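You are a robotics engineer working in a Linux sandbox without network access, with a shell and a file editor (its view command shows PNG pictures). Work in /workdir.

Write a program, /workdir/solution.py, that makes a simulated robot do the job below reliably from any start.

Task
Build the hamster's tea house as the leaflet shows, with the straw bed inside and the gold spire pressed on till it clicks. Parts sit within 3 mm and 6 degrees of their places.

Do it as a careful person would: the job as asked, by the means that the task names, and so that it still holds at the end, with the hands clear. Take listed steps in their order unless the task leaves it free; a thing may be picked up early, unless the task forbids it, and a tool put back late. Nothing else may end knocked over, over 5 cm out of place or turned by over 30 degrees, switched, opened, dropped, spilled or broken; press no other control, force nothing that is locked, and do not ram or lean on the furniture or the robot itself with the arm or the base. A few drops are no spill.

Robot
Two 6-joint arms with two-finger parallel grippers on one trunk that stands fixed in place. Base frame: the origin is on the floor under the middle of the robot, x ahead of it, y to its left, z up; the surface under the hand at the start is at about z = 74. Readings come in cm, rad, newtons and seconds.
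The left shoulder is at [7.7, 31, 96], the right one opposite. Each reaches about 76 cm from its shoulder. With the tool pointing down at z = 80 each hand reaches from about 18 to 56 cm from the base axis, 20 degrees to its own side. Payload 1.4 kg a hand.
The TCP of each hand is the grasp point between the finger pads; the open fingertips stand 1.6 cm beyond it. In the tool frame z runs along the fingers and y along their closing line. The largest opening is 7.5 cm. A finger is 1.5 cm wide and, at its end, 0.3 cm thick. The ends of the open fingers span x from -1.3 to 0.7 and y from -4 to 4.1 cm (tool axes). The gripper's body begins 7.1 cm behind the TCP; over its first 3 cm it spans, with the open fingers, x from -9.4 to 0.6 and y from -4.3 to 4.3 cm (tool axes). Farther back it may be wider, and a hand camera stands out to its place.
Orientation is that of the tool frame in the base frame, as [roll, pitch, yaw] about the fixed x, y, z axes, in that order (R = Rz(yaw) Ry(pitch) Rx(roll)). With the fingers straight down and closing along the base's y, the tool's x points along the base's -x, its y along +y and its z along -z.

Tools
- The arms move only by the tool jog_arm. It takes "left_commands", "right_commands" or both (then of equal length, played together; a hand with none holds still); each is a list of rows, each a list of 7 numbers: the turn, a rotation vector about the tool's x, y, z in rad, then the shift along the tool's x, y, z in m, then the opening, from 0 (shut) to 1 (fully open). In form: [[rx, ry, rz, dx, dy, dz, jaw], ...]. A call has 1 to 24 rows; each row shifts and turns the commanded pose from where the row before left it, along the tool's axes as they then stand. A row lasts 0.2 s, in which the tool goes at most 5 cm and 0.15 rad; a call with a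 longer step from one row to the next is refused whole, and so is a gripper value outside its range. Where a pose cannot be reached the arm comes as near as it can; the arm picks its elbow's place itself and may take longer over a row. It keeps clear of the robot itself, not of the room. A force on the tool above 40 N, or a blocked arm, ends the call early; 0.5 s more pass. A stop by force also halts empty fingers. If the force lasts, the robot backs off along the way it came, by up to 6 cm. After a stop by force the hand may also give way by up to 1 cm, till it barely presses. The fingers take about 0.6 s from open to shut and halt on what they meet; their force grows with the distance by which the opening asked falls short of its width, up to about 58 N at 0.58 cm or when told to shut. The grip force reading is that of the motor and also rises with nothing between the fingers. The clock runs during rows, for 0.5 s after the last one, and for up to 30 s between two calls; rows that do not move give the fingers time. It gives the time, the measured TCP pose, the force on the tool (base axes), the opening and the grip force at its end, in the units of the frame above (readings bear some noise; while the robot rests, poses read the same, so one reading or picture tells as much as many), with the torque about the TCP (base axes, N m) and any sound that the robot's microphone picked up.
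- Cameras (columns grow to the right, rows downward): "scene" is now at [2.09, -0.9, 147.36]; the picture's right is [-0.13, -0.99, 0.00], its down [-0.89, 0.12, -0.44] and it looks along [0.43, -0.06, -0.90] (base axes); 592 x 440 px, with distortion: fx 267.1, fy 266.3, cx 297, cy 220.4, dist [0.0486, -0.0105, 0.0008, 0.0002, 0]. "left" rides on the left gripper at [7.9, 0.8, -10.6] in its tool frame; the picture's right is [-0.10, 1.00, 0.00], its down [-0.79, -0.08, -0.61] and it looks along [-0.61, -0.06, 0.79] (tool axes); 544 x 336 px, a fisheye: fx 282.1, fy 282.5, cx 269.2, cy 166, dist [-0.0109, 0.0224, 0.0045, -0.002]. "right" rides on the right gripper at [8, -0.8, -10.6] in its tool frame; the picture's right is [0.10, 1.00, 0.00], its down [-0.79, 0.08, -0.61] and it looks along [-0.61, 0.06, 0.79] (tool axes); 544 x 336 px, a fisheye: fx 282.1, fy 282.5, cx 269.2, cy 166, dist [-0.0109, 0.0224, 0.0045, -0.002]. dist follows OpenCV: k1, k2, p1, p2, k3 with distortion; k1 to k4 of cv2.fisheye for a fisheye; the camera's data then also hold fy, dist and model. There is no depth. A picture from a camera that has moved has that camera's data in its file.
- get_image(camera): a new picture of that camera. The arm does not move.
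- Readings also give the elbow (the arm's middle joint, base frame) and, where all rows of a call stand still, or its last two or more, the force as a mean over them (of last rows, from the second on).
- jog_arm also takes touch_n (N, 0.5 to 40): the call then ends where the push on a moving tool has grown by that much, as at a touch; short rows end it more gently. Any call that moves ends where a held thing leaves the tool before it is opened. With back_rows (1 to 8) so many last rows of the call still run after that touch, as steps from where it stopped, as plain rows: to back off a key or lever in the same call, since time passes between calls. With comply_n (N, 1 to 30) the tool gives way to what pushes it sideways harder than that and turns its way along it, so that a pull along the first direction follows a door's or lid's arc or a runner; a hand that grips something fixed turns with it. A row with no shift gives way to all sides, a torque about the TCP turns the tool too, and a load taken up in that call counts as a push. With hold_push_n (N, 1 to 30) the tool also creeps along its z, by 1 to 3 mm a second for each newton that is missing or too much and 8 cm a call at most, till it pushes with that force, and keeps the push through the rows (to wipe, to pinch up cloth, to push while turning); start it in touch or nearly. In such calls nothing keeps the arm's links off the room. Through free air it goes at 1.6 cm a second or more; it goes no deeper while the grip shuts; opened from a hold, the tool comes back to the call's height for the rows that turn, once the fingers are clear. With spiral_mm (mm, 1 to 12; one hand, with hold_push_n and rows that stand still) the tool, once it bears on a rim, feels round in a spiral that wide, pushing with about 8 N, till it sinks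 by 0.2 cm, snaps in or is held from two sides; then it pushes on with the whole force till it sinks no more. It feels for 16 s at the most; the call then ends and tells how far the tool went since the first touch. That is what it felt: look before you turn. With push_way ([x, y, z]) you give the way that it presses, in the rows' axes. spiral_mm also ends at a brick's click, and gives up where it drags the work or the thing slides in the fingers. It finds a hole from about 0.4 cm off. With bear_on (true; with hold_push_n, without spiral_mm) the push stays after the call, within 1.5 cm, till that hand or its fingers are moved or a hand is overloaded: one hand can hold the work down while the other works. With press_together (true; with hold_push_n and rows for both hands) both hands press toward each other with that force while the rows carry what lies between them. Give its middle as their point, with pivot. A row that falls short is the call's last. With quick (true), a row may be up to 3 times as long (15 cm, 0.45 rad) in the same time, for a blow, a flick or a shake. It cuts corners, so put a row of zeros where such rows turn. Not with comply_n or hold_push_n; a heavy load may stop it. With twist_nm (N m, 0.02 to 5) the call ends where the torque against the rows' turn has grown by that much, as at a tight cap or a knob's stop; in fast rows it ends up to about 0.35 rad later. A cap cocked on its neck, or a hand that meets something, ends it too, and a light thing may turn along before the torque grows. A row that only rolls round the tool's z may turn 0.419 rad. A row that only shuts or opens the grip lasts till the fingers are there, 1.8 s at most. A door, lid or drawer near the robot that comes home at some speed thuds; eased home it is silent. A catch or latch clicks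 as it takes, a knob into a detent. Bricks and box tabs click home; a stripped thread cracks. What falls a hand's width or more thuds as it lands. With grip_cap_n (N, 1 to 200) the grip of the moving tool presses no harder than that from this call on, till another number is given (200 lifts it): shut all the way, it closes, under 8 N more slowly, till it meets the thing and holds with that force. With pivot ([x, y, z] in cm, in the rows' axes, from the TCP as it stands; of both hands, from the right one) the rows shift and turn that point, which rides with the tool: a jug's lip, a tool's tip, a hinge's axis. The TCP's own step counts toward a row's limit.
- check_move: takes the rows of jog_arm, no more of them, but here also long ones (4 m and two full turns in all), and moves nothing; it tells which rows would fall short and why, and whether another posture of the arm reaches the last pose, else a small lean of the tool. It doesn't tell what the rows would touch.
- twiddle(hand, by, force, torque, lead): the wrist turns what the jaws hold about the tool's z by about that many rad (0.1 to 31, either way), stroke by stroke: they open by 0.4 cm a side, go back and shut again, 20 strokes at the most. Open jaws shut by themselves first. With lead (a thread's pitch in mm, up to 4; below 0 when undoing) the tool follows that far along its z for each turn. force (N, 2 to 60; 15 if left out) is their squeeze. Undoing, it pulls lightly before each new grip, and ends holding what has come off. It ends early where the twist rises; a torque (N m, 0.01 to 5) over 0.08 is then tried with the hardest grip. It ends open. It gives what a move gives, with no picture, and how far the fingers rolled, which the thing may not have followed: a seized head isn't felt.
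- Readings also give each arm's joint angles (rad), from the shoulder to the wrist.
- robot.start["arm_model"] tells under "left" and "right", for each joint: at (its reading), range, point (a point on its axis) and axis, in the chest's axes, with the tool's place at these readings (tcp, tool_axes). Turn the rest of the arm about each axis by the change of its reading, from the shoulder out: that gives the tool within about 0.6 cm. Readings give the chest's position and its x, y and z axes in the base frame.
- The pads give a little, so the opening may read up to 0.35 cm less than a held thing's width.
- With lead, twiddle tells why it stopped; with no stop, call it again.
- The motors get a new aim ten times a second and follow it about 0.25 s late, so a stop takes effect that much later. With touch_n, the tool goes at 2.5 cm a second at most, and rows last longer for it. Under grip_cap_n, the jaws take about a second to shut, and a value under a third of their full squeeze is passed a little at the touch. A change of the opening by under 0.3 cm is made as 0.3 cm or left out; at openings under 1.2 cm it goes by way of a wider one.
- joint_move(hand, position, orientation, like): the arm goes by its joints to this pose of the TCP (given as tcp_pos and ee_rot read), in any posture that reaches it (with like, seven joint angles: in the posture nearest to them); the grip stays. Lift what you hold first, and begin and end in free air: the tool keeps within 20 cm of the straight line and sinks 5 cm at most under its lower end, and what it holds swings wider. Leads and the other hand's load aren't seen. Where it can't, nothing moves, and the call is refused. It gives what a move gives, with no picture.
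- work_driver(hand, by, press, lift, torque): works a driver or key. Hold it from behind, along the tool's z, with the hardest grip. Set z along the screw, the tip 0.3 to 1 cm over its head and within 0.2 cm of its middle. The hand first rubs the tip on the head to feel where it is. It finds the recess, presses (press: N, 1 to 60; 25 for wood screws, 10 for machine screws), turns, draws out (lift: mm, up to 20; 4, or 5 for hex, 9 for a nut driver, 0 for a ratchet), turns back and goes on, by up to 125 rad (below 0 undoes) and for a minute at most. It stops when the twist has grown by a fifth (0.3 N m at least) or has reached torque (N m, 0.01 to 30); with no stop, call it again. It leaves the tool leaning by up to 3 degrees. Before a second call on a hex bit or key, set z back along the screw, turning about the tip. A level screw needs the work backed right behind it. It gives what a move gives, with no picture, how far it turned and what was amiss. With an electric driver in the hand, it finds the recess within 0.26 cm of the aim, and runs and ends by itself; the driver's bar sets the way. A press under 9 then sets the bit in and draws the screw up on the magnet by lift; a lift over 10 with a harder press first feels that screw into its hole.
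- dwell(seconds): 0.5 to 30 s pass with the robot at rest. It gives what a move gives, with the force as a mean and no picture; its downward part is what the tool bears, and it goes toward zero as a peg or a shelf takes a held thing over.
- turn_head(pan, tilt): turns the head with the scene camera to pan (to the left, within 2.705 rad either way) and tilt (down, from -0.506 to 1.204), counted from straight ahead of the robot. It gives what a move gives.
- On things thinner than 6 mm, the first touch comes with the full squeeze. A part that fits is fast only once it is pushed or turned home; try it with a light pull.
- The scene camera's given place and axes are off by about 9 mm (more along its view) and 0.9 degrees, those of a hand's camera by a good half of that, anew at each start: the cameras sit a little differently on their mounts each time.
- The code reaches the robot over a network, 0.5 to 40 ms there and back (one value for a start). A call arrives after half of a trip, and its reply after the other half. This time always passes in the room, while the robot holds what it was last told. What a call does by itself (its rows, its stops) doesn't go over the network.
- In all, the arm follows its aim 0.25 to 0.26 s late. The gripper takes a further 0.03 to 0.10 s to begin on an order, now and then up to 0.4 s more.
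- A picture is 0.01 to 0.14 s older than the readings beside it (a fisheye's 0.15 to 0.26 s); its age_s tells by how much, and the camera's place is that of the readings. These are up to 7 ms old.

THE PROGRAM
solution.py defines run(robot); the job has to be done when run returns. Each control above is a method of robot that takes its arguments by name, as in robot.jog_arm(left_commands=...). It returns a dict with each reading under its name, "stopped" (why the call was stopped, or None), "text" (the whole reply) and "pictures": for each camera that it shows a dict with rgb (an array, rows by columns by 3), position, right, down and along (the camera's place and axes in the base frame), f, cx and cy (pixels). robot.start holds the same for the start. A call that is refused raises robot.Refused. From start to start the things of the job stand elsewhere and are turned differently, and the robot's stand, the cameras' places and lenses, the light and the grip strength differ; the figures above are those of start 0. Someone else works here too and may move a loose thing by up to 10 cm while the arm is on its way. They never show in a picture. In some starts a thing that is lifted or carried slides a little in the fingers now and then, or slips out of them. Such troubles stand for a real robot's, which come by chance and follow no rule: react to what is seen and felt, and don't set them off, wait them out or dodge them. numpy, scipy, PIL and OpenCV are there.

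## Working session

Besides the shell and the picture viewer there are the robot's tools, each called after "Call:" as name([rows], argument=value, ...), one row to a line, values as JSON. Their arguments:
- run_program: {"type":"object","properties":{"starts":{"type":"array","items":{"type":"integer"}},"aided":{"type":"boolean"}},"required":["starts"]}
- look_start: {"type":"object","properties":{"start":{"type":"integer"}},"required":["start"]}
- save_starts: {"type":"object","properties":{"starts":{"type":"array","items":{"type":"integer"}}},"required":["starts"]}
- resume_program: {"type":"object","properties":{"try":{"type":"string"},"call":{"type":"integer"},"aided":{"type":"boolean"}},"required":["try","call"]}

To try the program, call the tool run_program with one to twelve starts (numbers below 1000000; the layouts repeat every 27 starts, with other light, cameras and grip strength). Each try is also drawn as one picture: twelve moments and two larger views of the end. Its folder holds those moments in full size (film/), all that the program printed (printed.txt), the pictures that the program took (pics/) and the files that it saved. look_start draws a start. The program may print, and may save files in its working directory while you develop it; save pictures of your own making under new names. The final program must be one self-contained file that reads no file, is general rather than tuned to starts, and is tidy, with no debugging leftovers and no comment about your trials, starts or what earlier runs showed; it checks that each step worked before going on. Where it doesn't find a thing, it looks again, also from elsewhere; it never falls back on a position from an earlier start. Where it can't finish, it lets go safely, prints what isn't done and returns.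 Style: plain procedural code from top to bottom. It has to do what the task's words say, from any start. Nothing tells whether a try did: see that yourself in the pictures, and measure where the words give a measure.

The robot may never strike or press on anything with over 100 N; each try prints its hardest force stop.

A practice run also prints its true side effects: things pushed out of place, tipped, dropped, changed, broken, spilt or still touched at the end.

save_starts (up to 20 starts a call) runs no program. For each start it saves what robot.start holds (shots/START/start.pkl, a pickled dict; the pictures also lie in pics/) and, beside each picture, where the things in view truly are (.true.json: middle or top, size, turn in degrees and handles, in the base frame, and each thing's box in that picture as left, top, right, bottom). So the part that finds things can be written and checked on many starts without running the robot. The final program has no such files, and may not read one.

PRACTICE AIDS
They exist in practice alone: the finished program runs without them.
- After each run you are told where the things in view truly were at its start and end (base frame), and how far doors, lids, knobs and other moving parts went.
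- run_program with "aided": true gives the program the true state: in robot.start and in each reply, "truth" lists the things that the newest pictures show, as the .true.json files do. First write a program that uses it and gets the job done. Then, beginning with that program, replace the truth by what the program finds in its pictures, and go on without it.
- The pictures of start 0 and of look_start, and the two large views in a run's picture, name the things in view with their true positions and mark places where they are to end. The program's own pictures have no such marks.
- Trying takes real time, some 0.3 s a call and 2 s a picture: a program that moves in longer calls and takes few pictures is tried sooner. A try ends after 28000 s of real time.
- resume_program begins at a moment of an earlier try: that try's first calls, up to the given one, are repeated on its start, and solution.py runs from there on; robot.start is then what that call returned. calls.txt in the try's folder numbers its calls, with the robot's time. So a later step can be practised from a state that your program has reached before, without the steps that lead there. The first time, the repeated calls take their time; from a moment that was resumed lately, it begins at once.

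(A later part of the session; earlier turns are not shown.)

```bash
cd /workdir && grep -n -i -E "open\(|pickle|np\.save|imwrite|truth|debug|trial|run 0|start [0-9]|TODO|os\.|sys\." solution.py | head -20; echo ---; grep -n "print(" solution.py; echo ---; sed -n 1,80p solution.py
```

```text
387:    """The step that brings most lines onto edges, by narrowing random trials."""
399:        trials = mean + dice.standard_normal((900, size)) @ np.linalg.cholesky(cover + 1e-9 * np.eye(size)).T
400:        at = np.clip(np.round(2 * (trials @ slopes.T + reach)) + 1, 0, smooth.shape[1] - 1).astype(int)
401:        merit = smooth[rows, at].mean(1) - 0.004 * ((trials + start) ** 2).sum(1)
402:        best = trials[np.argsort(-merit)[:45]]
2056:    todo = [(parts['bed'][0], None, 0, (MIDDLE, 0, DECK), 0.3)]
2057:    todo += [(post, None, 0, at, 1.0) for post, at in zip(parts['posts'], POST_HOLES)]
2058:    todo += [(wall, None, np.pi / 2, (MIDDLE, y, DECK), 7.2) for wall, y in zip(parts['windows'], (-SIDE, SIDE))]
2059:    todo += [(parts['doorway'][0], None, 0, (FRONT, 0, DECK), 7.2), (parts['paper'][0], None, 0, (BACK, 0, DECK), 7.2)]
2060:    todo += [(rail, None, 0, (VERANDA, y, 0.2), 1.0) for rail, y in zip(parts['railings'], (5, -5))]
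2061:    return todo + [(parts['wide_roof'][0], None, 0, (MIDDLE, 0, DECK + 6.55), 1.0),
---
2050:            print('Left for later:', trouble)
2154:        print('Left for later:', trouble)
2173:            print('While withdrawing:', trouble)
2187:        print('The tea house is built.')
2189:        print('Stopped: %s. Not in place: %s.' % (trouble, ', '.join(step[0]['kind']['name'] for step in steps() if not step[0]['built'])))
---
"""Builds the hamster's tea house.

Lengths are in cm. The board's frame has its origin on the mat under the middle of the house's floor, x away from
the robot and z up. Cameras and parts are located by fitting the edges of the kit's solids to the pictures.
"""
import cv2
import numpy as np
from scipy.ndimage import gaussian_filter1d
from scipy.spatial import ConvexHull
from scipy.spatial.distance import cdist
from scipy.spatial.transform import Rotation

X, Y, Z = np.eye(3)
DOWN = np.diag([-1.0, 1, -1])
S = {}  # the robot, its arms and what is known of the things on the table


# ---------------------------------------------------------------- turns and the arms' geometry

def rotm(turn):
    angle = np.linalg.norm(turn) + 1e-12
    x, y, z = np.asarray(turn) / angle
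    cross = np.array([[0, -z, y], [z, 0, -x], [-y, x, 0]])
    return np.eye(3) + np.sin(angle) * cross + (1 - np.cos(angle)) * cross @ cross


def rotv(R):
    return Rotation.from_matrix(R).as_rotvec()


def rx(a):
    return np.array([[1, 0, 0], [0, np.cos(a), -np.sin(a)], [0, np.sin(a), np.cos(a)]])


def ry(a):
    return np.array([[np.cos(a), 0, np.sin(a)], [0, 1, 0], [-np.sin(a), 0, np.cos(a)]])


def rz(a):
    return np.array([[np.cos(a), -np.sin(a), 0], [np.sin(a), np.cos(a), 0], [0, 0, 1]])


def unit(vector):
    return vector / (np.linalg.norm(vector) + 1e-12)


def degrees_between(a, b):
    return np.degrees(np.arccos(np.clip(unit(a) @ unit(b), -1, 1)))


def chain(outer, inner):
    """The pose (R, t) that is `inner` in the frame of `outer`."""
    return outer[0] @ inner[0], inner[1] @ outer[0].T + outer[1]


def undo(pose):
    return pose[0].T, -pose[0].T @ pose[1]


def lifted(pose, height):
    return pose[0], pose[1] + height * Z


UPPER, FORE, CRANK, WRIST, TIP = 26.4, np.hypot(24.5, 6), np.arctan2(6, 24.5), 7.4, np.array([4.4, 0, 16.63])
Q_LOW = np.array([-2.5, -1.5, 0.45, -1.53, -1.5, -2.05])
Q_HIGH = np.array([2.5, 2.05, 3.0, 1.53, 1.5, 2.05])


def links(q):
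    """Shoulder, elbow, the two wrist joints and the TCP from the arm's foot, with the wrist's and the tool's axes."""
    pan = rz(q[0])
    shoulder = 2 * pan[:, 0]
    elbow = shoulder + UPPER * pan @ ry(q[1])[:, 2]
    pitch_joint = elbow + FORE * pan @ ry(q[1] + q[2] - CRANK)[:, 2]
    wrist = pan @ ry(q[1] + q[2] + q[3] - np.pi)
    yaw_joint = pitch_joint - WRIST * wrist[:, 2]
    R = wrist @ rx(q[4]) @ rz(q[5]) @ DOWN
    return shoulder, elbow, pitch_joint, yaw_joint, yaw_joint + R @ TIP, wrist, R
```

Call:
run_program(starts=[27169,35860,54091])

```text
start 27169: the program ran to its end; ended at 1256 s after 961 calls; force stops 0; side effects: none; picture: runs/047_start27169/film.png
truly, at the start (base frame, cm): straw bed block middle [34.5, 8.0, 76.3], turned -126.0 degrees; grooved corner post middle [59.1, 24.0, 80.3], turned -90.0 degrees; grooved corner post middle [59.1, 29.8, 80.3], turned -90.0 degrees; grooved corner post middle [59.1, 35.6, 80.3], turned -90.0 degrees; grooved corner post middle [59.1, 41.4, 80.3], turned -90.0 degrees; paper-paned wall middle [52.5, 36.0, 79.2], turned -90.0 degrees; round-window wall middle [39.1, 28.5, 79.2], turned -90.0 degrees; round-window wall middle [39.1, 39.5, 79.2], turned -90.0 degrees; doorway wall middle [46.5, 27.5, 79.2], turned -90.0 degrees; wide lower roof middle [59.7, -33.4, 76.6], turned -2.0 degrees; red upper storey middle [33.1, -30.3, 77.5], turned -155.0 degrees; pointed top roof middle [34.0, -10.8, 78.2], turned -78.0 degrees; veranda railing middle [44.8, -26.5, 77.5], turned -90.0 degrees; veranda railing middle [39.3, -26.5, 77.5], turned -90.0 degrees; gold roof spire middle [47.4, -31.6, 76.4], turned -23.0 degrees; tea house floor middle [47.3, 6.0, 76.4], turned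 -90.0 degrees
truly, at the end (base frame, cm): straw bed block middle [48.9, 6.0, 77.5], turned -90.0 degrees; grooved corner post middle [53.1, 0.6, 80.5], turned -90.0 degrees; grooved corner post middle [44.7, 0.7, 80.5], turned -91.0 degrees; grooved corner post middle [53.1, 11.4, 80.5], turned -90.0 degrees; grooved corner post middle [44.7, 11.5, 80.5], turned -90.0 degrees; paper-paned wall middle [53.1, 6.0, 80.4], turned 90.0 degrees; round-window wall middle [48.9, 0.7, 80.4], turned 180.0 degrees; round-window wall middle [48.9, 11.5, 80.4], turned 180.0 degrees; doorway wall middle [44.7, 6.1, 80.4], turned -90.0 degrees; wide lower roof middle [48.9, 6.0, 84.8], turned 90.0 degrees; red upper storey middle [48.9, 6.0, 86.4], turned -90.0 degrees; pointed top roof middle [49.0, 6.1, 89.9], turned -90.0 degrees; veranda railing middle [40.6, 11.0, 77.7], turned -90.0 degrees; veranda railing middle [40.7, 1.1, 77.7], turned -90.0 degrees; gold roof spire middle [49.0, 6.1, 93.2], turned 164.0 degrees
The tea house is built.

start 35860: the program ran to its end; ended at 1430 s after 1027 calls; force stops 0; side effects: none; picture: runs/047_start35860/film.png
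truly, at the start (base frame, cm): straw bed block middle [26.5, 7.8, 75.9], turned -4.0 degrees; grooved corner post middle [54.1, 29.0, 80.3], turned -90.0 degrees; grooved corner post middle [54.1, 34.8, 80.3], turned -90.0 degrees; grooved corner post middle [54.1, 40.6, 80.3], turned -90.0 degrees; grooved corner post middle [54.1, 46.4, 80.3], turned -90.0 degrees; paper-paned wall middle [47.5, 41.0, 79.2], turned -90.0 degrees; round-window wall middle [34.1, 33.5, 79.2], turned -90.0 degrees; round-window wall middle [34.1, 44.5, 79.2], turned -90.0 degrees; doorway wall middle [41.5, 32.5, 79.2], turned -90.0 degrees; wide lower roof middle [48.5, -9.0, 77.1], turned -90.0 degrees; red upper storey middle [45.8, -23.7, 77.5], turned 29.0 degrees; pointed top roof middle [32.2, -10.4, 78.2], turned 106.0 degrees; veranda railing middle [39.8, -21.5, 77.5], turned -90.0 degrees; veranda railing middle [34.3, -21.5, 77.5], turned -90.0 degrees; gold roof spire middle [52.7, -29.2, 74.6], turned 98.0 degrees
truly, at the end (base frame, cm): straw bed block middle [43.7, 11.1, 77.5], turned 90.0 degrees; grooved corner post middle [48.1, 5.6, 80.5], turned -90.0 degrees; grooved corner post middle [39.6, 5.6, 80.5], turned -90.0 degrees; grooved corner post middle [48.1, 16.5, 80.5], turned -90.0 degrees; grooved corner post middle [39.6, 16.5, 80.5], turned -90.0 degrees; paper-paned wall middle [48.0, 11.0, 80.4], turned 90.0 degrees; round-window wall middle [43.8, 5.7, 80.4], turned 180.0 degrees; doorway wall middle [39.6, 11.0, 80.4], turned 90.0 degrees; wide lower roof middle [43.9, 11.1, 84.8], turned -90.0 degrees; red upper storey middle [43.9, 11.1, 86.4], turned 90.0 degrees; pointed top roof middle [43.9, 11.1, 89.9], turned 180.0 degrees; veranda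 railing middle [35.6, 16.1, 77.7], turned -90.0 degrees; veranda railing middle [35.7, 6.1, 77.7], turned -90.0 degrees; gold roof spire middle [43.9, 11.1, 93.2], turned -103.0 degrees; tea house floor middle [42.3, 11.1, 76.4], turned -90.0 degrees; tea house kit board middle [42.3, 11.0, 75.4], turned -90.0 degrees
The tea house is built.

start 54091: the program ran to its end; ended at 1513 s after 1109 calls; force stops 0; side effects: none; picture: runs/047_start54091/film.png
truly, at the start (base frame, cm): straw bed block middle [28.5, 16.5, 76.3], turned -63.0 degrees; grooved corner post middle [54.1, 24.0, 80.3], turned -90.0 degrees; grooved corner post middle [54.1, 29.8, 80.3], turned -90.0 degrees; grooved corner post middle [54.1, 35.6, 80.3], turned -90.0 degrees; grooved corner post middle [54.1, 41.4, 80.3], turned -90.0 degrees; paper-paned wall middle [47.5, 36.0, 79.2], turned -90.0 degrees; round-window wall middle [34.1, 28.5, 79.2], turned -90.0 degrees; round-window wall middle [34.1, 39.5, 79.2], turned -90.0 degrees; doorway wall middle [41.5, 27.5, 79.2], turned -90.0 degrees; wide lower roof middle [48.5, -14.0, 77.1], turned -90.0 degrees; red upper storey middle [47.2, -34.1, 77.2], turned -25.0 degrees; pointed top roof middle [33.8, -10.5, 78.2], turned -90.0 degrees; veranda railing middle [39.8, -26.5, 77.5], turned -90.0 degrees; veranda railing middle [34.3, -26.5, 77.5], turned -90.0 degrees; gold roof spire middle [26.1, -1.6, 74.7], turned -86.0 degrees; tea house floor middle [42.3, 6.0, 76.4], turned -90.0 degrees
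truly, at the end (base frame, cm): straw bed block middle [43.7, 6.0, 77.5], turned -90.0 degrees; grooved corner post middle [48.0, 0.6, 80.5], turned -90.0 degrees; grooved corner post middle [39.6, 0.6, 80.5], turned -91.0 degrees; grooved corner post middle [48.1, 11.4, 80.5], turned -90.0 degrees; grooved corner post middle [39.6, 11.4, 80.5], turned -90.0 degrees; paper-paned wall middle [48.1, 6.0, 80.4], turned 90.0 degrees; round-window wall middle [43.8, 0.6, 80.4], turned 0.0 degrees; doorway wall middle [39.6, 6.0, 80.4], turned -90.0 degrees; wide lower roof middle [43.8, 6.1, 84.8], turned -90.0 degrees; red upper storey middle [43.9, 6.1, 86.4], turned 90.0 degrees; pointed top roof middle [43.9, 6.1, 89.9], turned -90.0 degrees; veranda railing middle [35.6, 11.0, 77.7], turned -90.0 degrees; veranda railing middle [35.6, 1.1, 77.7], turned -90.0 degrees; gold roof spire middle [43.9, 6.1, 93.2], turned 135.0 degrees
The tea house is built.
```

```bash
cd /workdir && cat hw.py; for s in 27169 35860 54091; do echo == $s; cat runs/047_start$s/printed.txt; ls runs/047_start$s/pics | wc -l; grep -i -E "thud|click|leaves|left the" runs/047_start$s/calls.txt | head; done
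```

```text
import sys,glob,json,cv2,numpy as np
from off import *
H={54087:(38.8,-9),67432:(48.8,6),38301:(48.8,-4),30248:(43.8,-4),14307:(38.8,-9),16705:(48.8,-4),39236:(43.8,6)}
fr=[float(a) for a in sys.argv[1].split(',')]
rows=[]
for s in [int(a) for a in sys.argv[2:]] or H:
    fs=sorted(glob.glob(f'runs/044_start{s}/pics/*.png'),key=lambda f:int(f.split('/')[-1].split('_')[0])); row=[]
    for q in fr:
        best=None
        for f in fs[int(len(fs)*(q-.035)):int(len(fs)*(q+.035))]:
            if 'scene' in f: continue
            p=json.load(open(f[:-3]+'json')); R,t=camera_pose(p); c=np.r_[H[s],82]
            v=dict(node(R,t),lens={k:p.get(k) for k in ('f','fy','cx','cy','dist','model')}); px=project(v,c); d=np.linalg.norm(c-t)
            if not (60<px[0]<484 and 50<px[1]<250): continue
            sc=(t[2]-82)/d-0.01*d
            if best is None or sc>best[0]: best=sc,f,px,d
        if best is None: row.append(np.zeros((300,300,3),'u1')); continue
        _,f,px,d=best; h=282*12/d
        M=np.array([[-150/h,0,150+150/h*px[0]],[0,-150/h,150+150/h*px[1]]])
        im=cv2.warpAffine(cv2.imread(f),M,(300,300),flags=cv2.INTER_CUBIC); im=cv2.convertScaleAbs(im,alpha=1.25)
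        cv2.putText(im,f'{s} '+f.split('/')[-1][:-4],(3,14),0,.45,(0,255,255),1); row.append(im)
    rows.append(np.hstack(row))
cv2.imwrite('v/a.png',np.vstack(rows))
== 27169
The tea house is built.
392
== 35860
The tea house is built.
420
== 54091
The tea house is built.
422
```

View /workdir/runs/047_start35860/film.png

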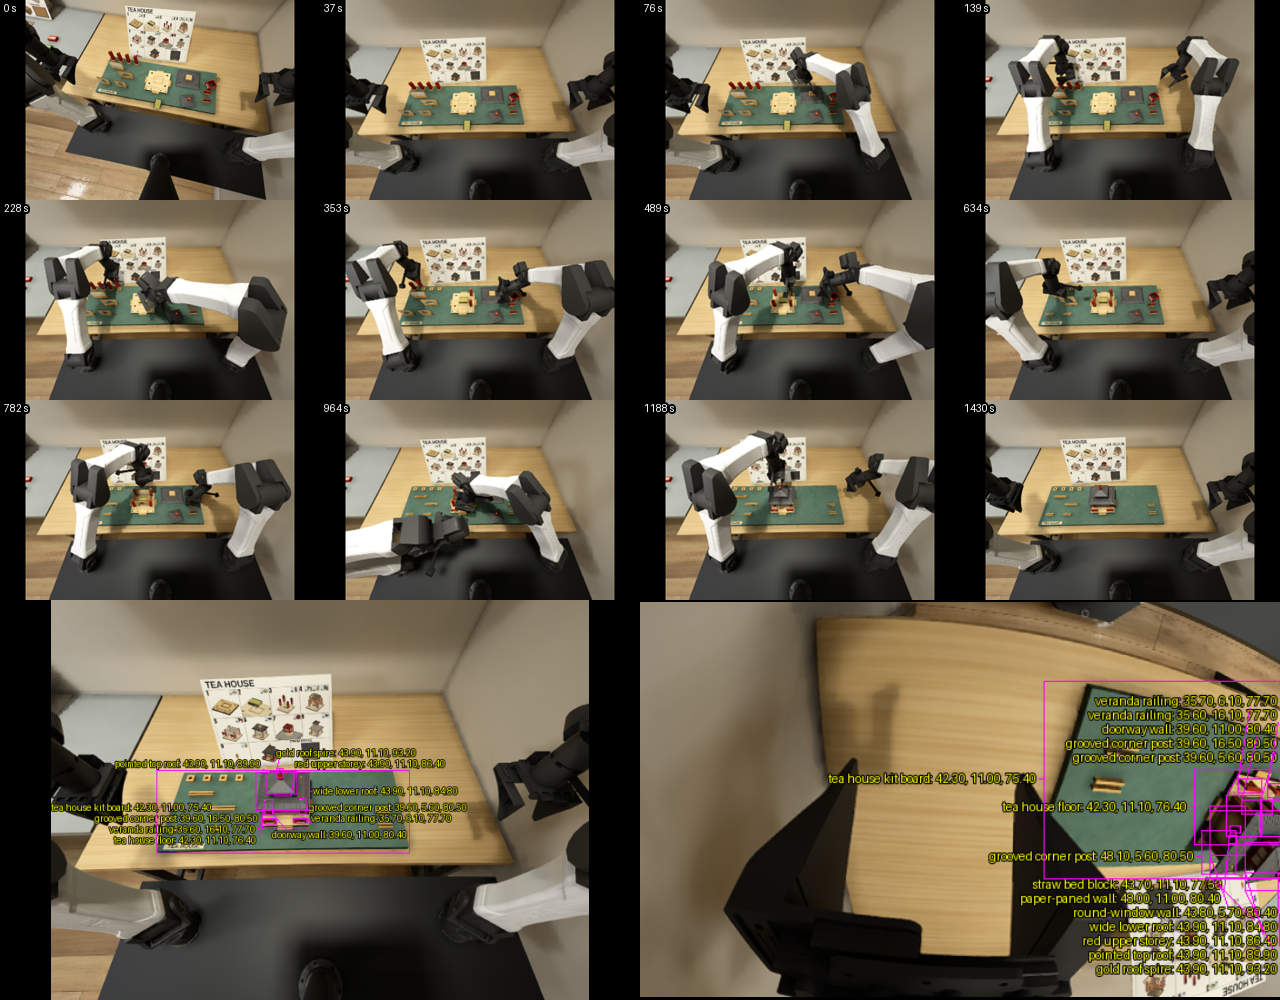

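View /workdir/runs/047_start54091/film.png

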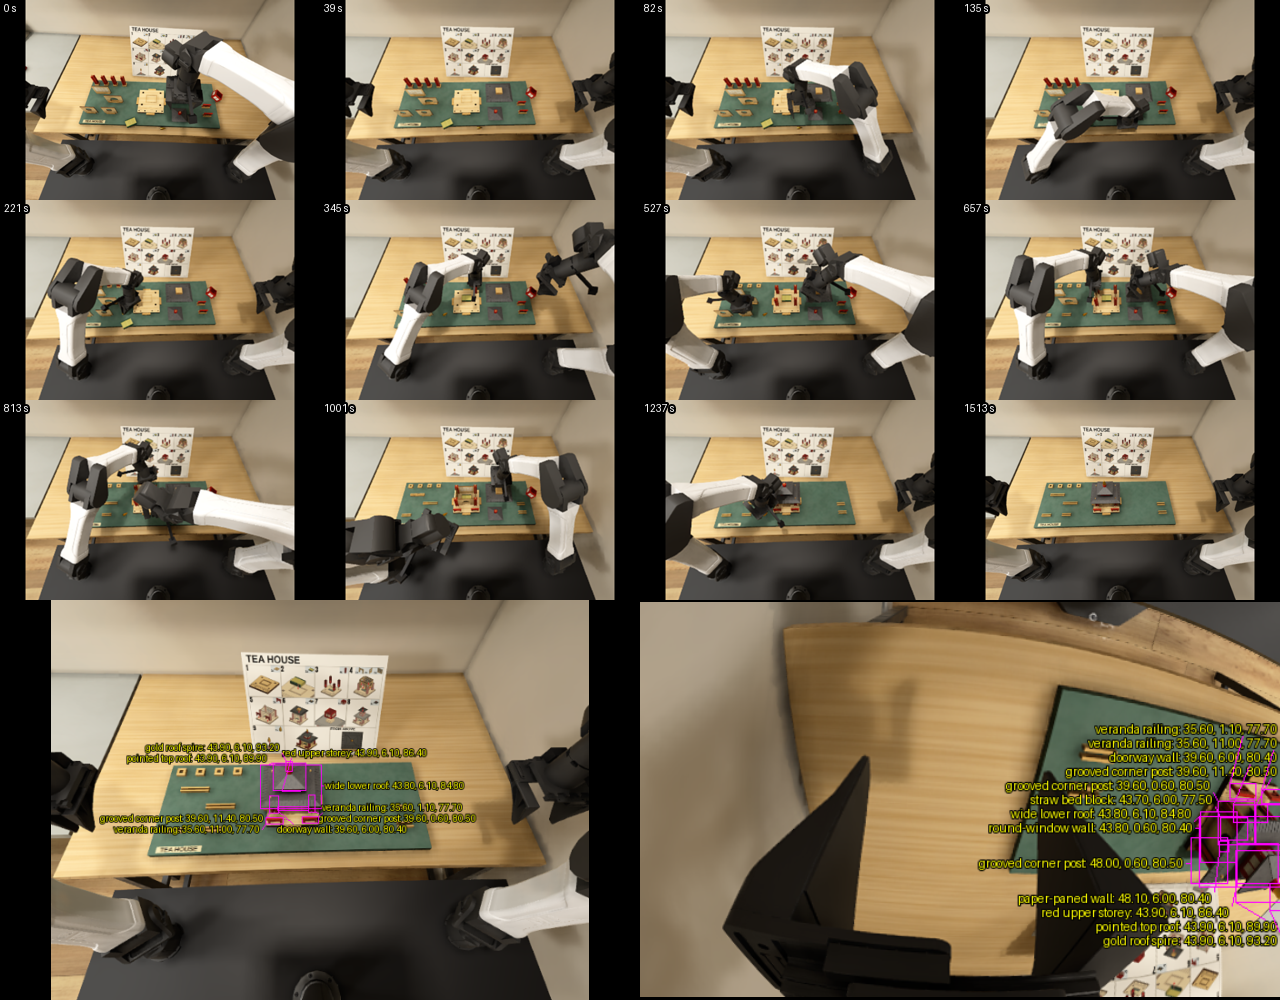

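View /workdir/runs/047_start27169/film.png

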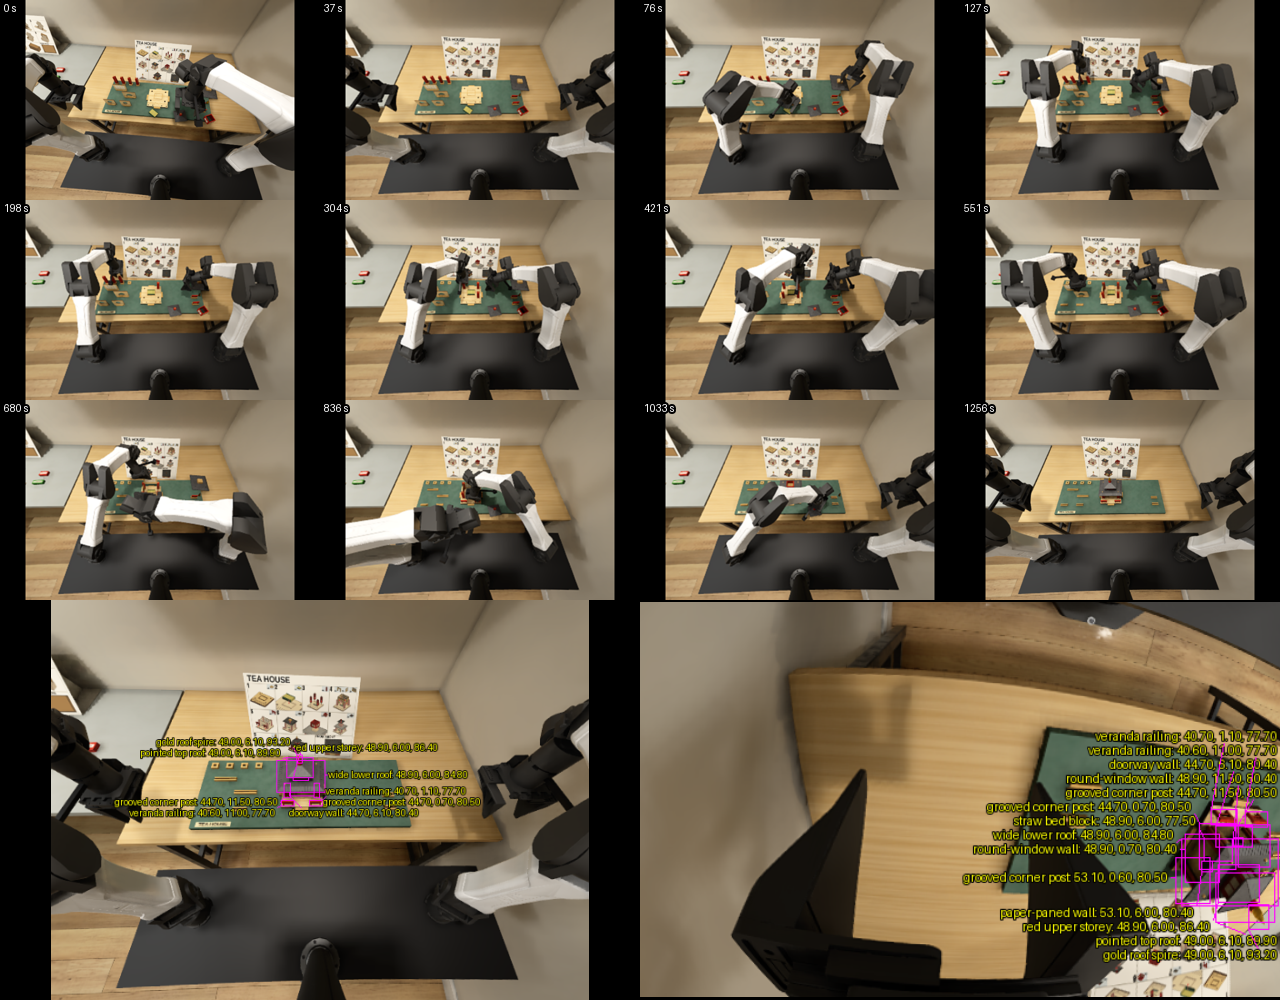

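```bash
cd /workdir && sed -e 's/^H=.*/H={27169:(48.8,6),35860:(43.8,11),54091:(43.8,6)}/' -e 's#runs/044_#runs/047_#' hw.py > hw47.py && python3 hw47.py 0.45,0.52,0.59,0.66,0.73; head -5 runs/047_start35860/calls.txt | cut -c1-200; cat sm.sh lg.sh; ls runs/047_start35860
```

```text
1 1.3 s joint_move
2 2.8 s jog_arm
3 5.2 s jog_arm
4 5.9 s joint_move
5 7.4 s jog_arm
#!/bin/bash
# sm.sh RUN : calls per step and troubles
for d in runs/$1*; do echo -n "${d##*start}: "; awk '/=====/{n=substr($1,2)+0; if(p!="") printf "%d%s ", n-p, (k>1?"(x" k ")":""); p=n; k=0} /\] lowered/{k++} /TROUBLE|STOP|REFUSED/{t=t "\n      " substr($0,1,110)} END{print "| real " r t} /===== end/{r=$(NF-2)}' $d/log.txt | head -${2:-8}; done
#!/bin/bash
# lg.sh RUN from to [exclude pattern]
awk -F'[][]' -v a=$2 -v b=$3 '/^\[[0-9]+\]/{on=($2+0>=a && $2+0<=b)} on' runs/$1*/log.txt | grep -v "guess\|  camera\|${4:-  miss}" | sed 's/np.float64//g; s/array//g; s/  */ /g; s/\[ /[/g; s/ \]/]/g; s/[(),]//g' | cut -c1-${5:-170}
calls.txt
film
film.png
pics
printed.txt
solution.py
```

View /workdir/v/a.png

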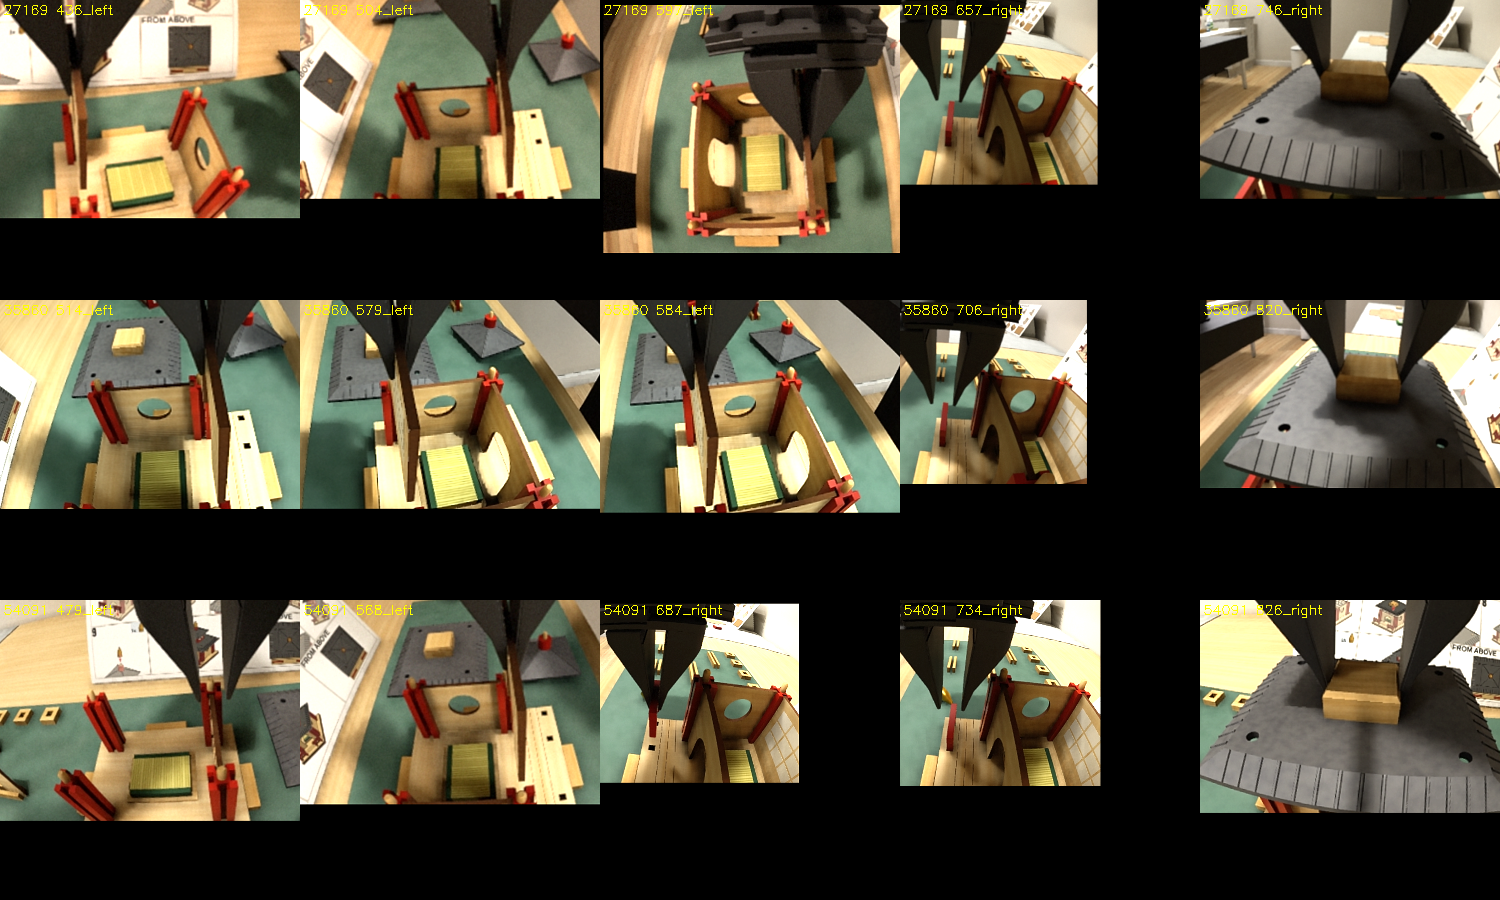

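```bash
cd /workdir && cat cs.py; for s in 27169 35860 54091; do echo == $s; awk '{ $1="";$2="";$3=""; print}' runs/047_start$s/calls.txt | sort | uniq -c | sort -rn | head; done; sed -n 2030,2190p solution.py
```

```text
# cs.py RUN from to every [cam] : contact sheet
import sys,glob,cv2,numpy as np
run,a,b,k=sys.argv[1],*map(int,sys.argv[2:5]); cam=sys.argv[5] if len(sys.argv)>5 else ''
num=lambda f:int(f.split('/')[-1].split('_')[0])
fs=[f for f in sorted(glob.glob(f'runs/{run}/pics/*{cam}.png'),key=num) if a<=num(f)<=b][::k]
ims=[]
for f in fs:
    im=cv2.imread(f); im=im if 'scene' in f else im[::-1,::-1]; im=cv2.convertScaleAbs(cv2.resize(im,(272,168),interpolation=cv2.INTER_AREA),alpha=1.2)
    cv2.putText(im,f.split('/')[-1][:-4],(3,14),0,.45,(0,255,255),1); ims.append(im)
while len(ims)%6: ims.append(0*ims[0])
cv2.imwrite('v/a.png',np.vstack([np.hstack(ims[i:i+6]) for i in range(0,len(ims),6)])); print(len(fs))
== 27169
    710    jog_arm
    193    get_image
     56    joint_move
      1    turn_head
      1    dwell
== 35860
    748    jog_arm
    207    get_image
     70    joint_move
      1    turn_head
      1    dwell
== 54091
    833    jog_arm
    208    get_image
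     66    joint_move
      1    turn_head
      1    dwell
    find_leaflet(scene_view())
    for arm, start_view in zip(S['arms'], first):
        for y in (4, 14, -4):
            travel(arm, viewpoint(arm, np.array([[0, y * arm['side'], DECK]]), [], (32, 35), (70, 60, 50)))
            rest(arm, 3)
            if calibrate(arm, [start_view, take_view(arm['name'], arm['eye'])]) > 0.6 and look([arm])[0][0]['share'] > 0.3:
                break
        else:
            raise Trouble('the %s hand does not recognise the board' % arm['name'])
        park(arm)


def take_stock():
    """Notes where the loose parts lie. What the head's camera does not show plainly, a hand's camera looks for."""
    view, loose = scene_view(), [S['parts'][name][0] for name in ('wide_roof', 'top_roof', 'storey', 'bed', 'spire')]
    unsure = [part for part in loose if not spot(view, part, 0.6)]
    for part in unsure:
        try:
            locate(part)
        except Trouble as trouble:
            print('Left for later:', trouble)


def steps():
    """The leaflet's steps: a part, what it goes on (the board if nothing is named), its turn and place on that, and how deep."""
    parts = S['parts']
    todo = [(parts['bed'][0], None, 0, (MIDDLE, 0, DECK), 0.3)]
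    todo += [(post, None, 0, at, 1.0) for post, at in zip(parts['posts'], POST_HOLES)]
    todo += [(wall, None, np.pi / 2, (MIDDLE, y, DECK), 7.2) for wall, y in zip(parts['windows'], (-SIDE, SIDE))]
    todo += [(parts['doorway'][0], None, 0, (FRONT, 0, DECK), 7.2), (parts['paper'][0], None, 0, (BACK, 0, DECK), 7.2)]
    todo += [(rail, None, 0, (VERANDA, y, 0.2), 1.0) for rail, y in zip(parts['railings'], (5, -5))]
    return todo + [(parts['wide_roof'][0], None, 0, (MIDDLE, 0, DECK + 6.55), 1.0),
                   (parts['storey'][0], parts['wide_roof'][0], 0, (0, 0, 1.2), 1.7),
                   (parts['top_roof'][0], parts['storey'][0], 0, (0, 0, 2.8), 0.8),
                   (parts['spire'][0], parts['top_roof'][0], 0, (0, 0, 4.2), 0.9)]


def resting_places(part):
    return [seat for _, seats in stations(part)[:100] for seat in seats]


def recover():
    """After a step has gone wrong: draws the hands up, and gives up a part that is no longer between the fingers."""
    for arm in S['arms']:
        part = arm['held']
        if part is not None and holding(arm):
            rise(arm, 2, 0.8)
        elif part is not None or arm['jaw'] == 0:
            let_go(arm)
            if part is not None and np.linalg.norm((part['t'] - part['from'][1])[:2]) < 1:
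                part['R'], part['t'], part['fixed'] = part['from']
            elif part is not None:
                (part['R'], part['t']), part['lost'] = on_mat(part['kind'], part['R'], part['t'] * [1, 1, 0]), True


def put_back(part):
    """Returns to its holder what has been held aside for a part."""
    for arm in S['arms']:
        if arm['held'] is not None and arm['held'] is not part:
            bring(arm['held'], arm['held']['holder'])


def bring(part, seats, base=None):
    """Brings a part to one of the seats, by way of others where it has to be gripped anew."""
    setbacks, upset = 0, False
    for _ in range(14):
        try:
            if upset:
                recover()
                upset = False
            arm = next((arm for arm in S['arms'] if arm['held'] is part), None)
            if arm is None:
                put_back(part)
                arm = pick(part, seats)
            else:
                look_at_load([arm], 1)
                seat = None if setbacks in (3, 6) else seat_for(arm, seats)
                arm['bound'] = seat or seat_for(arm, resting_places(part)) or arm['bound']
            arrived = any(np.array_equal(arm['bound'][1], seat[1]) for seat in seats)
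            place(arm, arm['bound'], base if arrived else None)
            part['failures'] = []
            if arrived:
                break
        except Trouble as trouble:
            setbacks, upset = setbacks + 1, True
            if setbacks > 7:
                raise
    else:
        raise Trouble('the %s cannot be brought to its place' % part['kind']['name'])
    put_back(part)


def lay_down(arm):
    """Lets go of a part safely: in a holder or on a free spot if one can be reached, else on what lies under it."""
    part = arm['held']
    seat = seat_for(arm, resting_places(part))
    try:
        if seat is not None:
            place(arm, seat, None)
    except Trouble:
        recover()
    if arm['held'] is not None:
        R, t = world(part)
        points = part['kind']['skin'] @ R.T + t
        air = (points[:, 2] - ground(t, 2 * part['kind']['radius'], obstacles(part))(points)).min()
        glide(arm, lifted(world(arm['tool']), 0.2 - air), 0.8)
        let_go(arm)


def empty_hands():
    for arm in S['arms']:
        if arm['held'] is not None:
            lay_down(arm)


def clear_the_way(part, later):
    """Moves a loose part to a free place now, if the house, the mat or the later parts will be in the way of gripping it."""
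    things, S['things'] = S['things'], S['things'][:2] + [node(model=HOUSE)] + later
    hemmed_in = not part['lost'] and any_grip(part, 16) is None
    S['things'] = things
    try:
        if hemmed_in and resting_places(part):
            bring(part, resting_places(part))
    except Trouble as trouble:
        print('Left for later:', trouble)
        recover()
        empty_hands()


def install(part, base, yaw, at, depth):
    """A wall is let go before it is quite down. It slides the rest of the way, and only if it runs in both grooves."""
    pose = chain(world(base or node()), (rz(yaw), np.array(at, float)))
    drops = (2, 3, 4.5) if depth > 5 else (0,)
    bring(part, [seat for drop in drops for seat in seats_at(part['kind'], pose, depth, drop)], base)
    part['built'] = True


def withdraw():
    """Leaves both hands empty and clear of the work."""
    for action in (recover, empty_hands, lambda: park(S['arms'][0]), lambda: park(S['arms'][1])):
        try:
            action()
        except (Trouble, S['robot'].Refused) as trouble:
            print('While withdrawing:', trouble)


def run(robot):
    cv2.setNumThreads(1)
    set_up(robot)
    try:
        survey()
        take_stock()
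        late = [step[0] for step in steps()[-3:]]
        for k in (2, 1, 0):
            clear_the_way(late[k], late[k + 1:])
        for step in steps():
            install(*step)
        print('The tea house is built.')
    except (Trouble, robot.Refused) as trouble:
        print('Stopped: %s. Not in place: %s.' % (trouble, ', '.join(step[0]['kind']['name'] for step in steps() if not step[0]['built'])))
    withdraw()
```

```bash
cd /workdir && for s in 27169 35860 54091; do python3 cs.py 047_start$s 0 1200 6; cp v/a.png v/c$s.png; done; for s in 27169 35860 54091; do echo == $s; ls runs/047_start$s/pics/*scene.png | xargs -n1 basename | tr '\n' ' '; echo; done
```

```text
33
35
36
== 27169
000_scene.png 011_scene.png 012_scene.png 031_scene.png 032_scene.png 041_scene.png 
== 35860
000_scene.png 011_scene.png 012_scene.png 031_scene.png 032_scene.png 043_scene.png 
== 54091
000_scene.png 011_scene.png 012_scene.png 031_scene.png 032_scene.png 041_scene.png 
```

View /workdir/v/c27169.png

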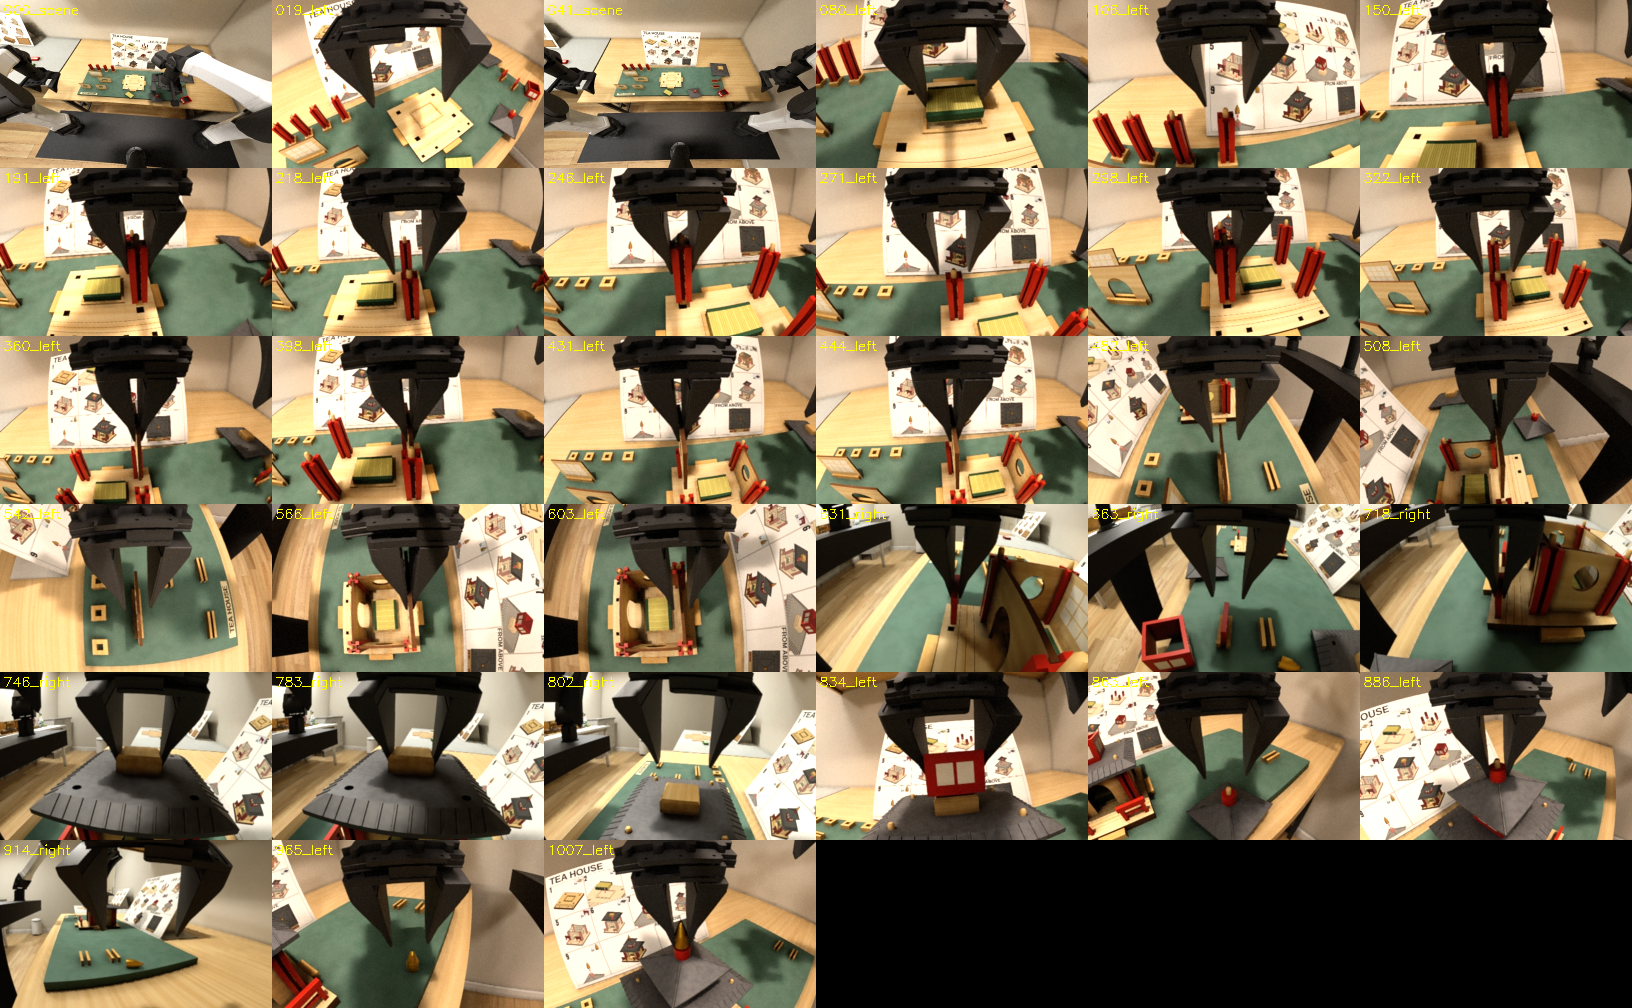

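View /workdir/v/c35860.png

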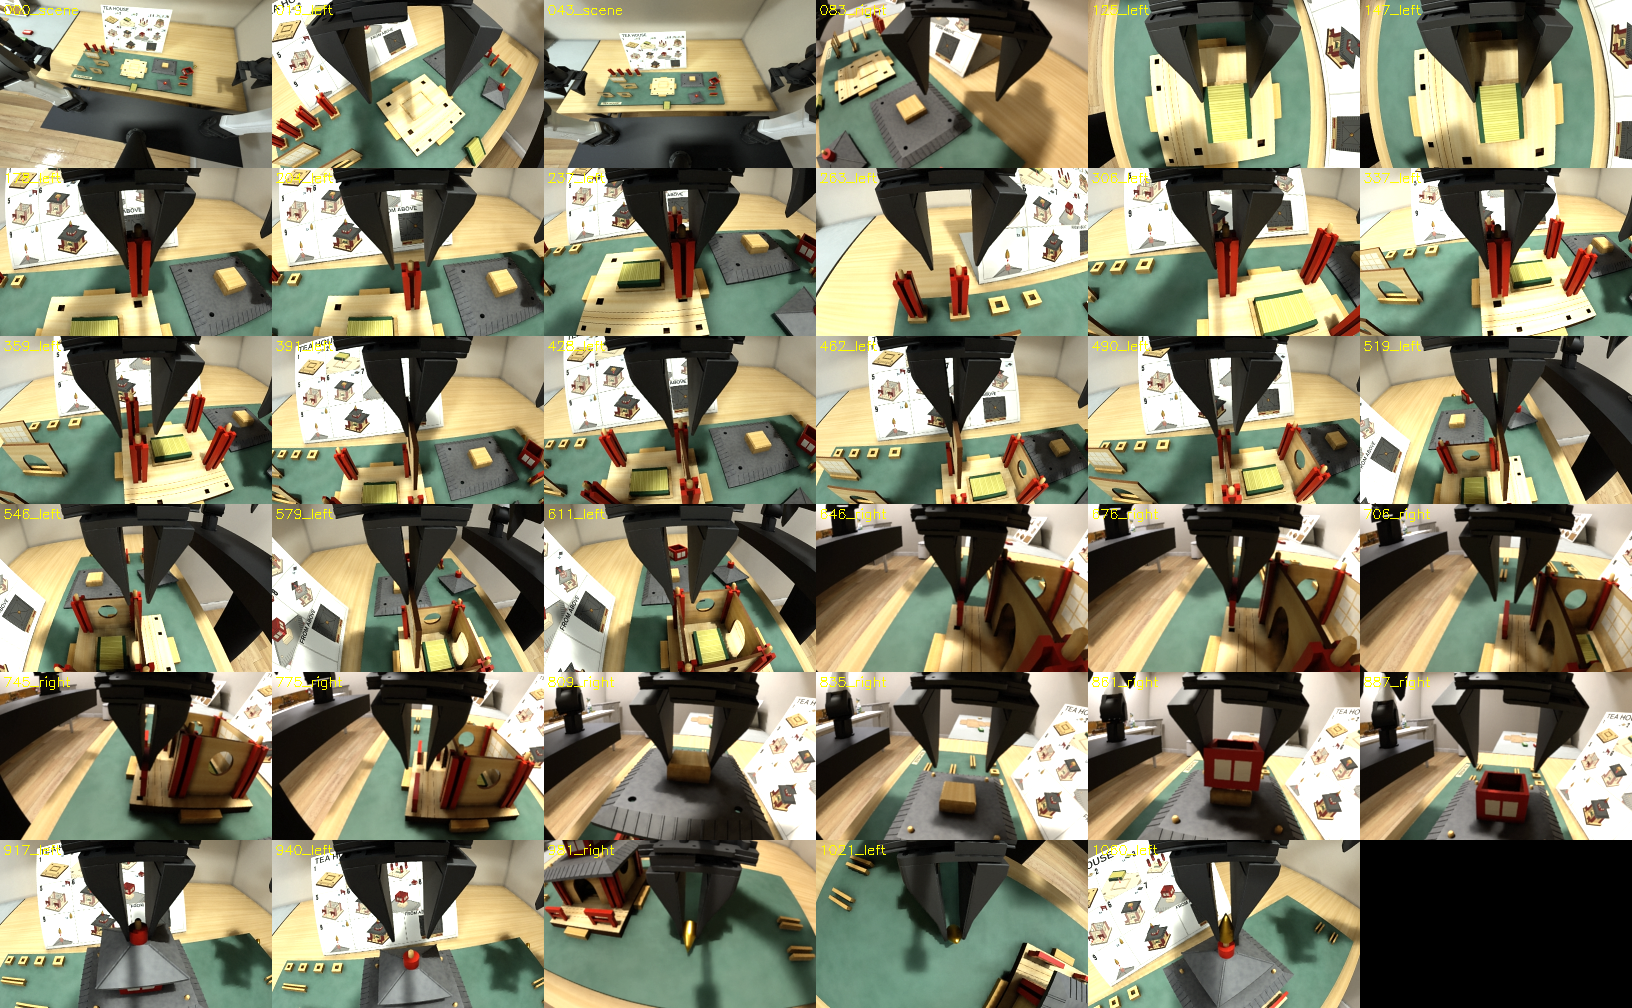

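View /workdir/v/c54091.png

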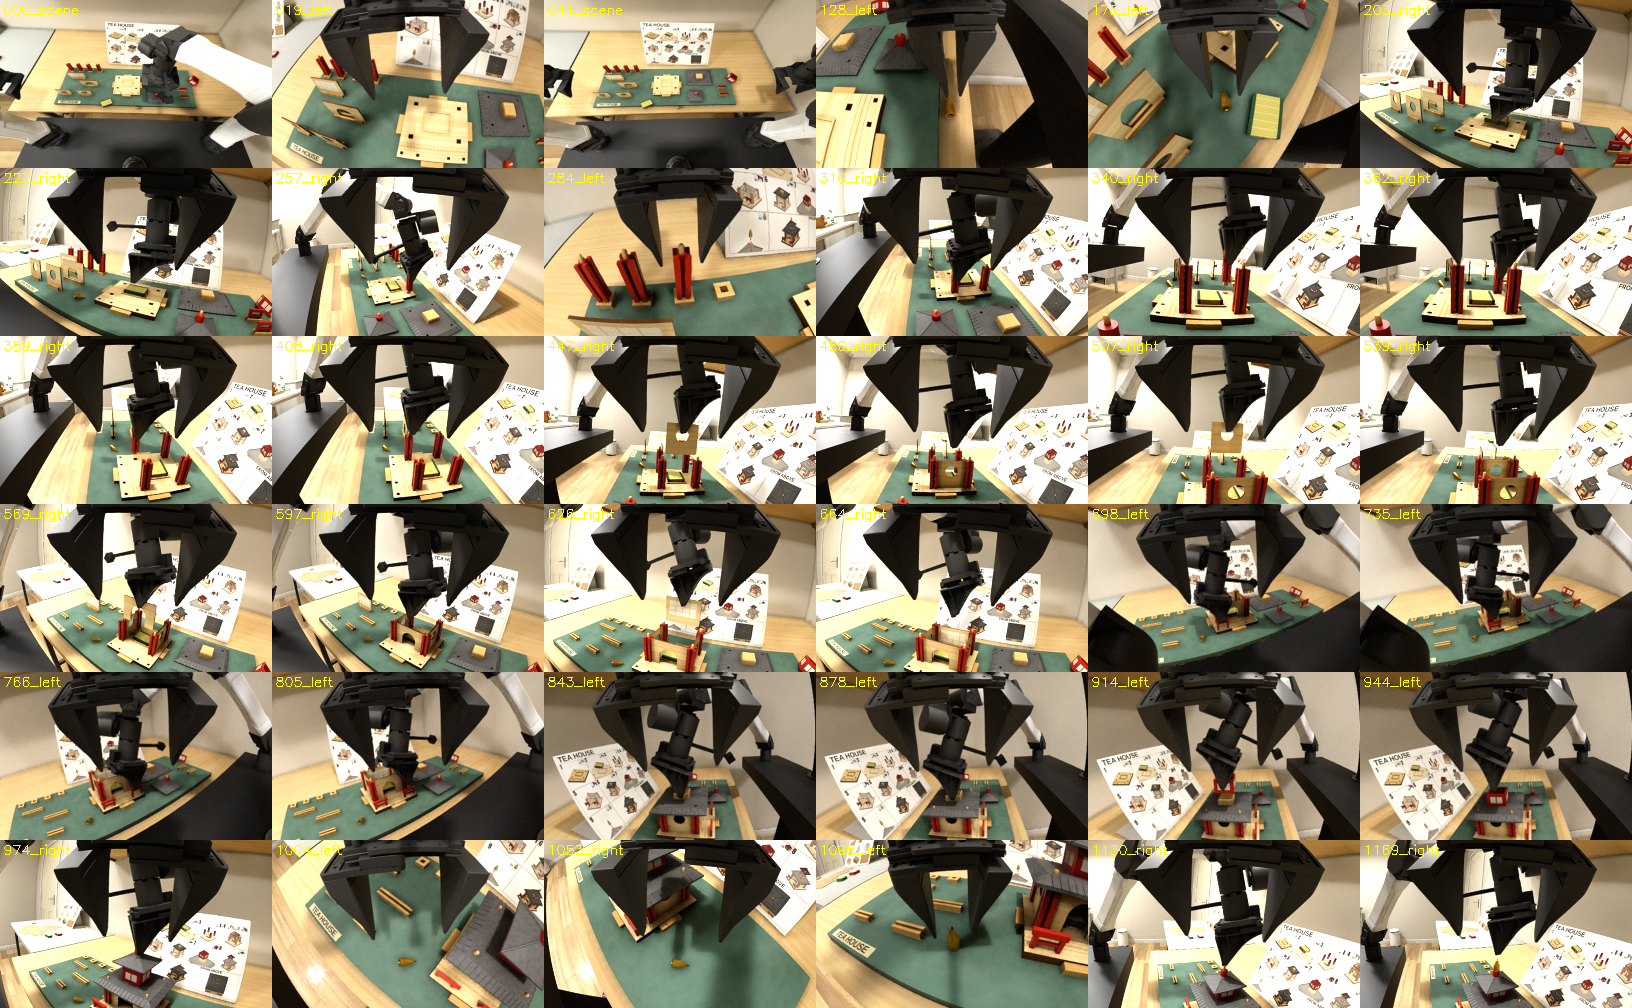

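```bash
cd /workdir && cmp solution.py runs/047_start54091/solution.py && cmp solution.py runs/043_start53536/solution.py && cmp solution.py runs/044_start38301/solution.py && echo "identical to the tested file"
```

```text
identical to the tested file
```

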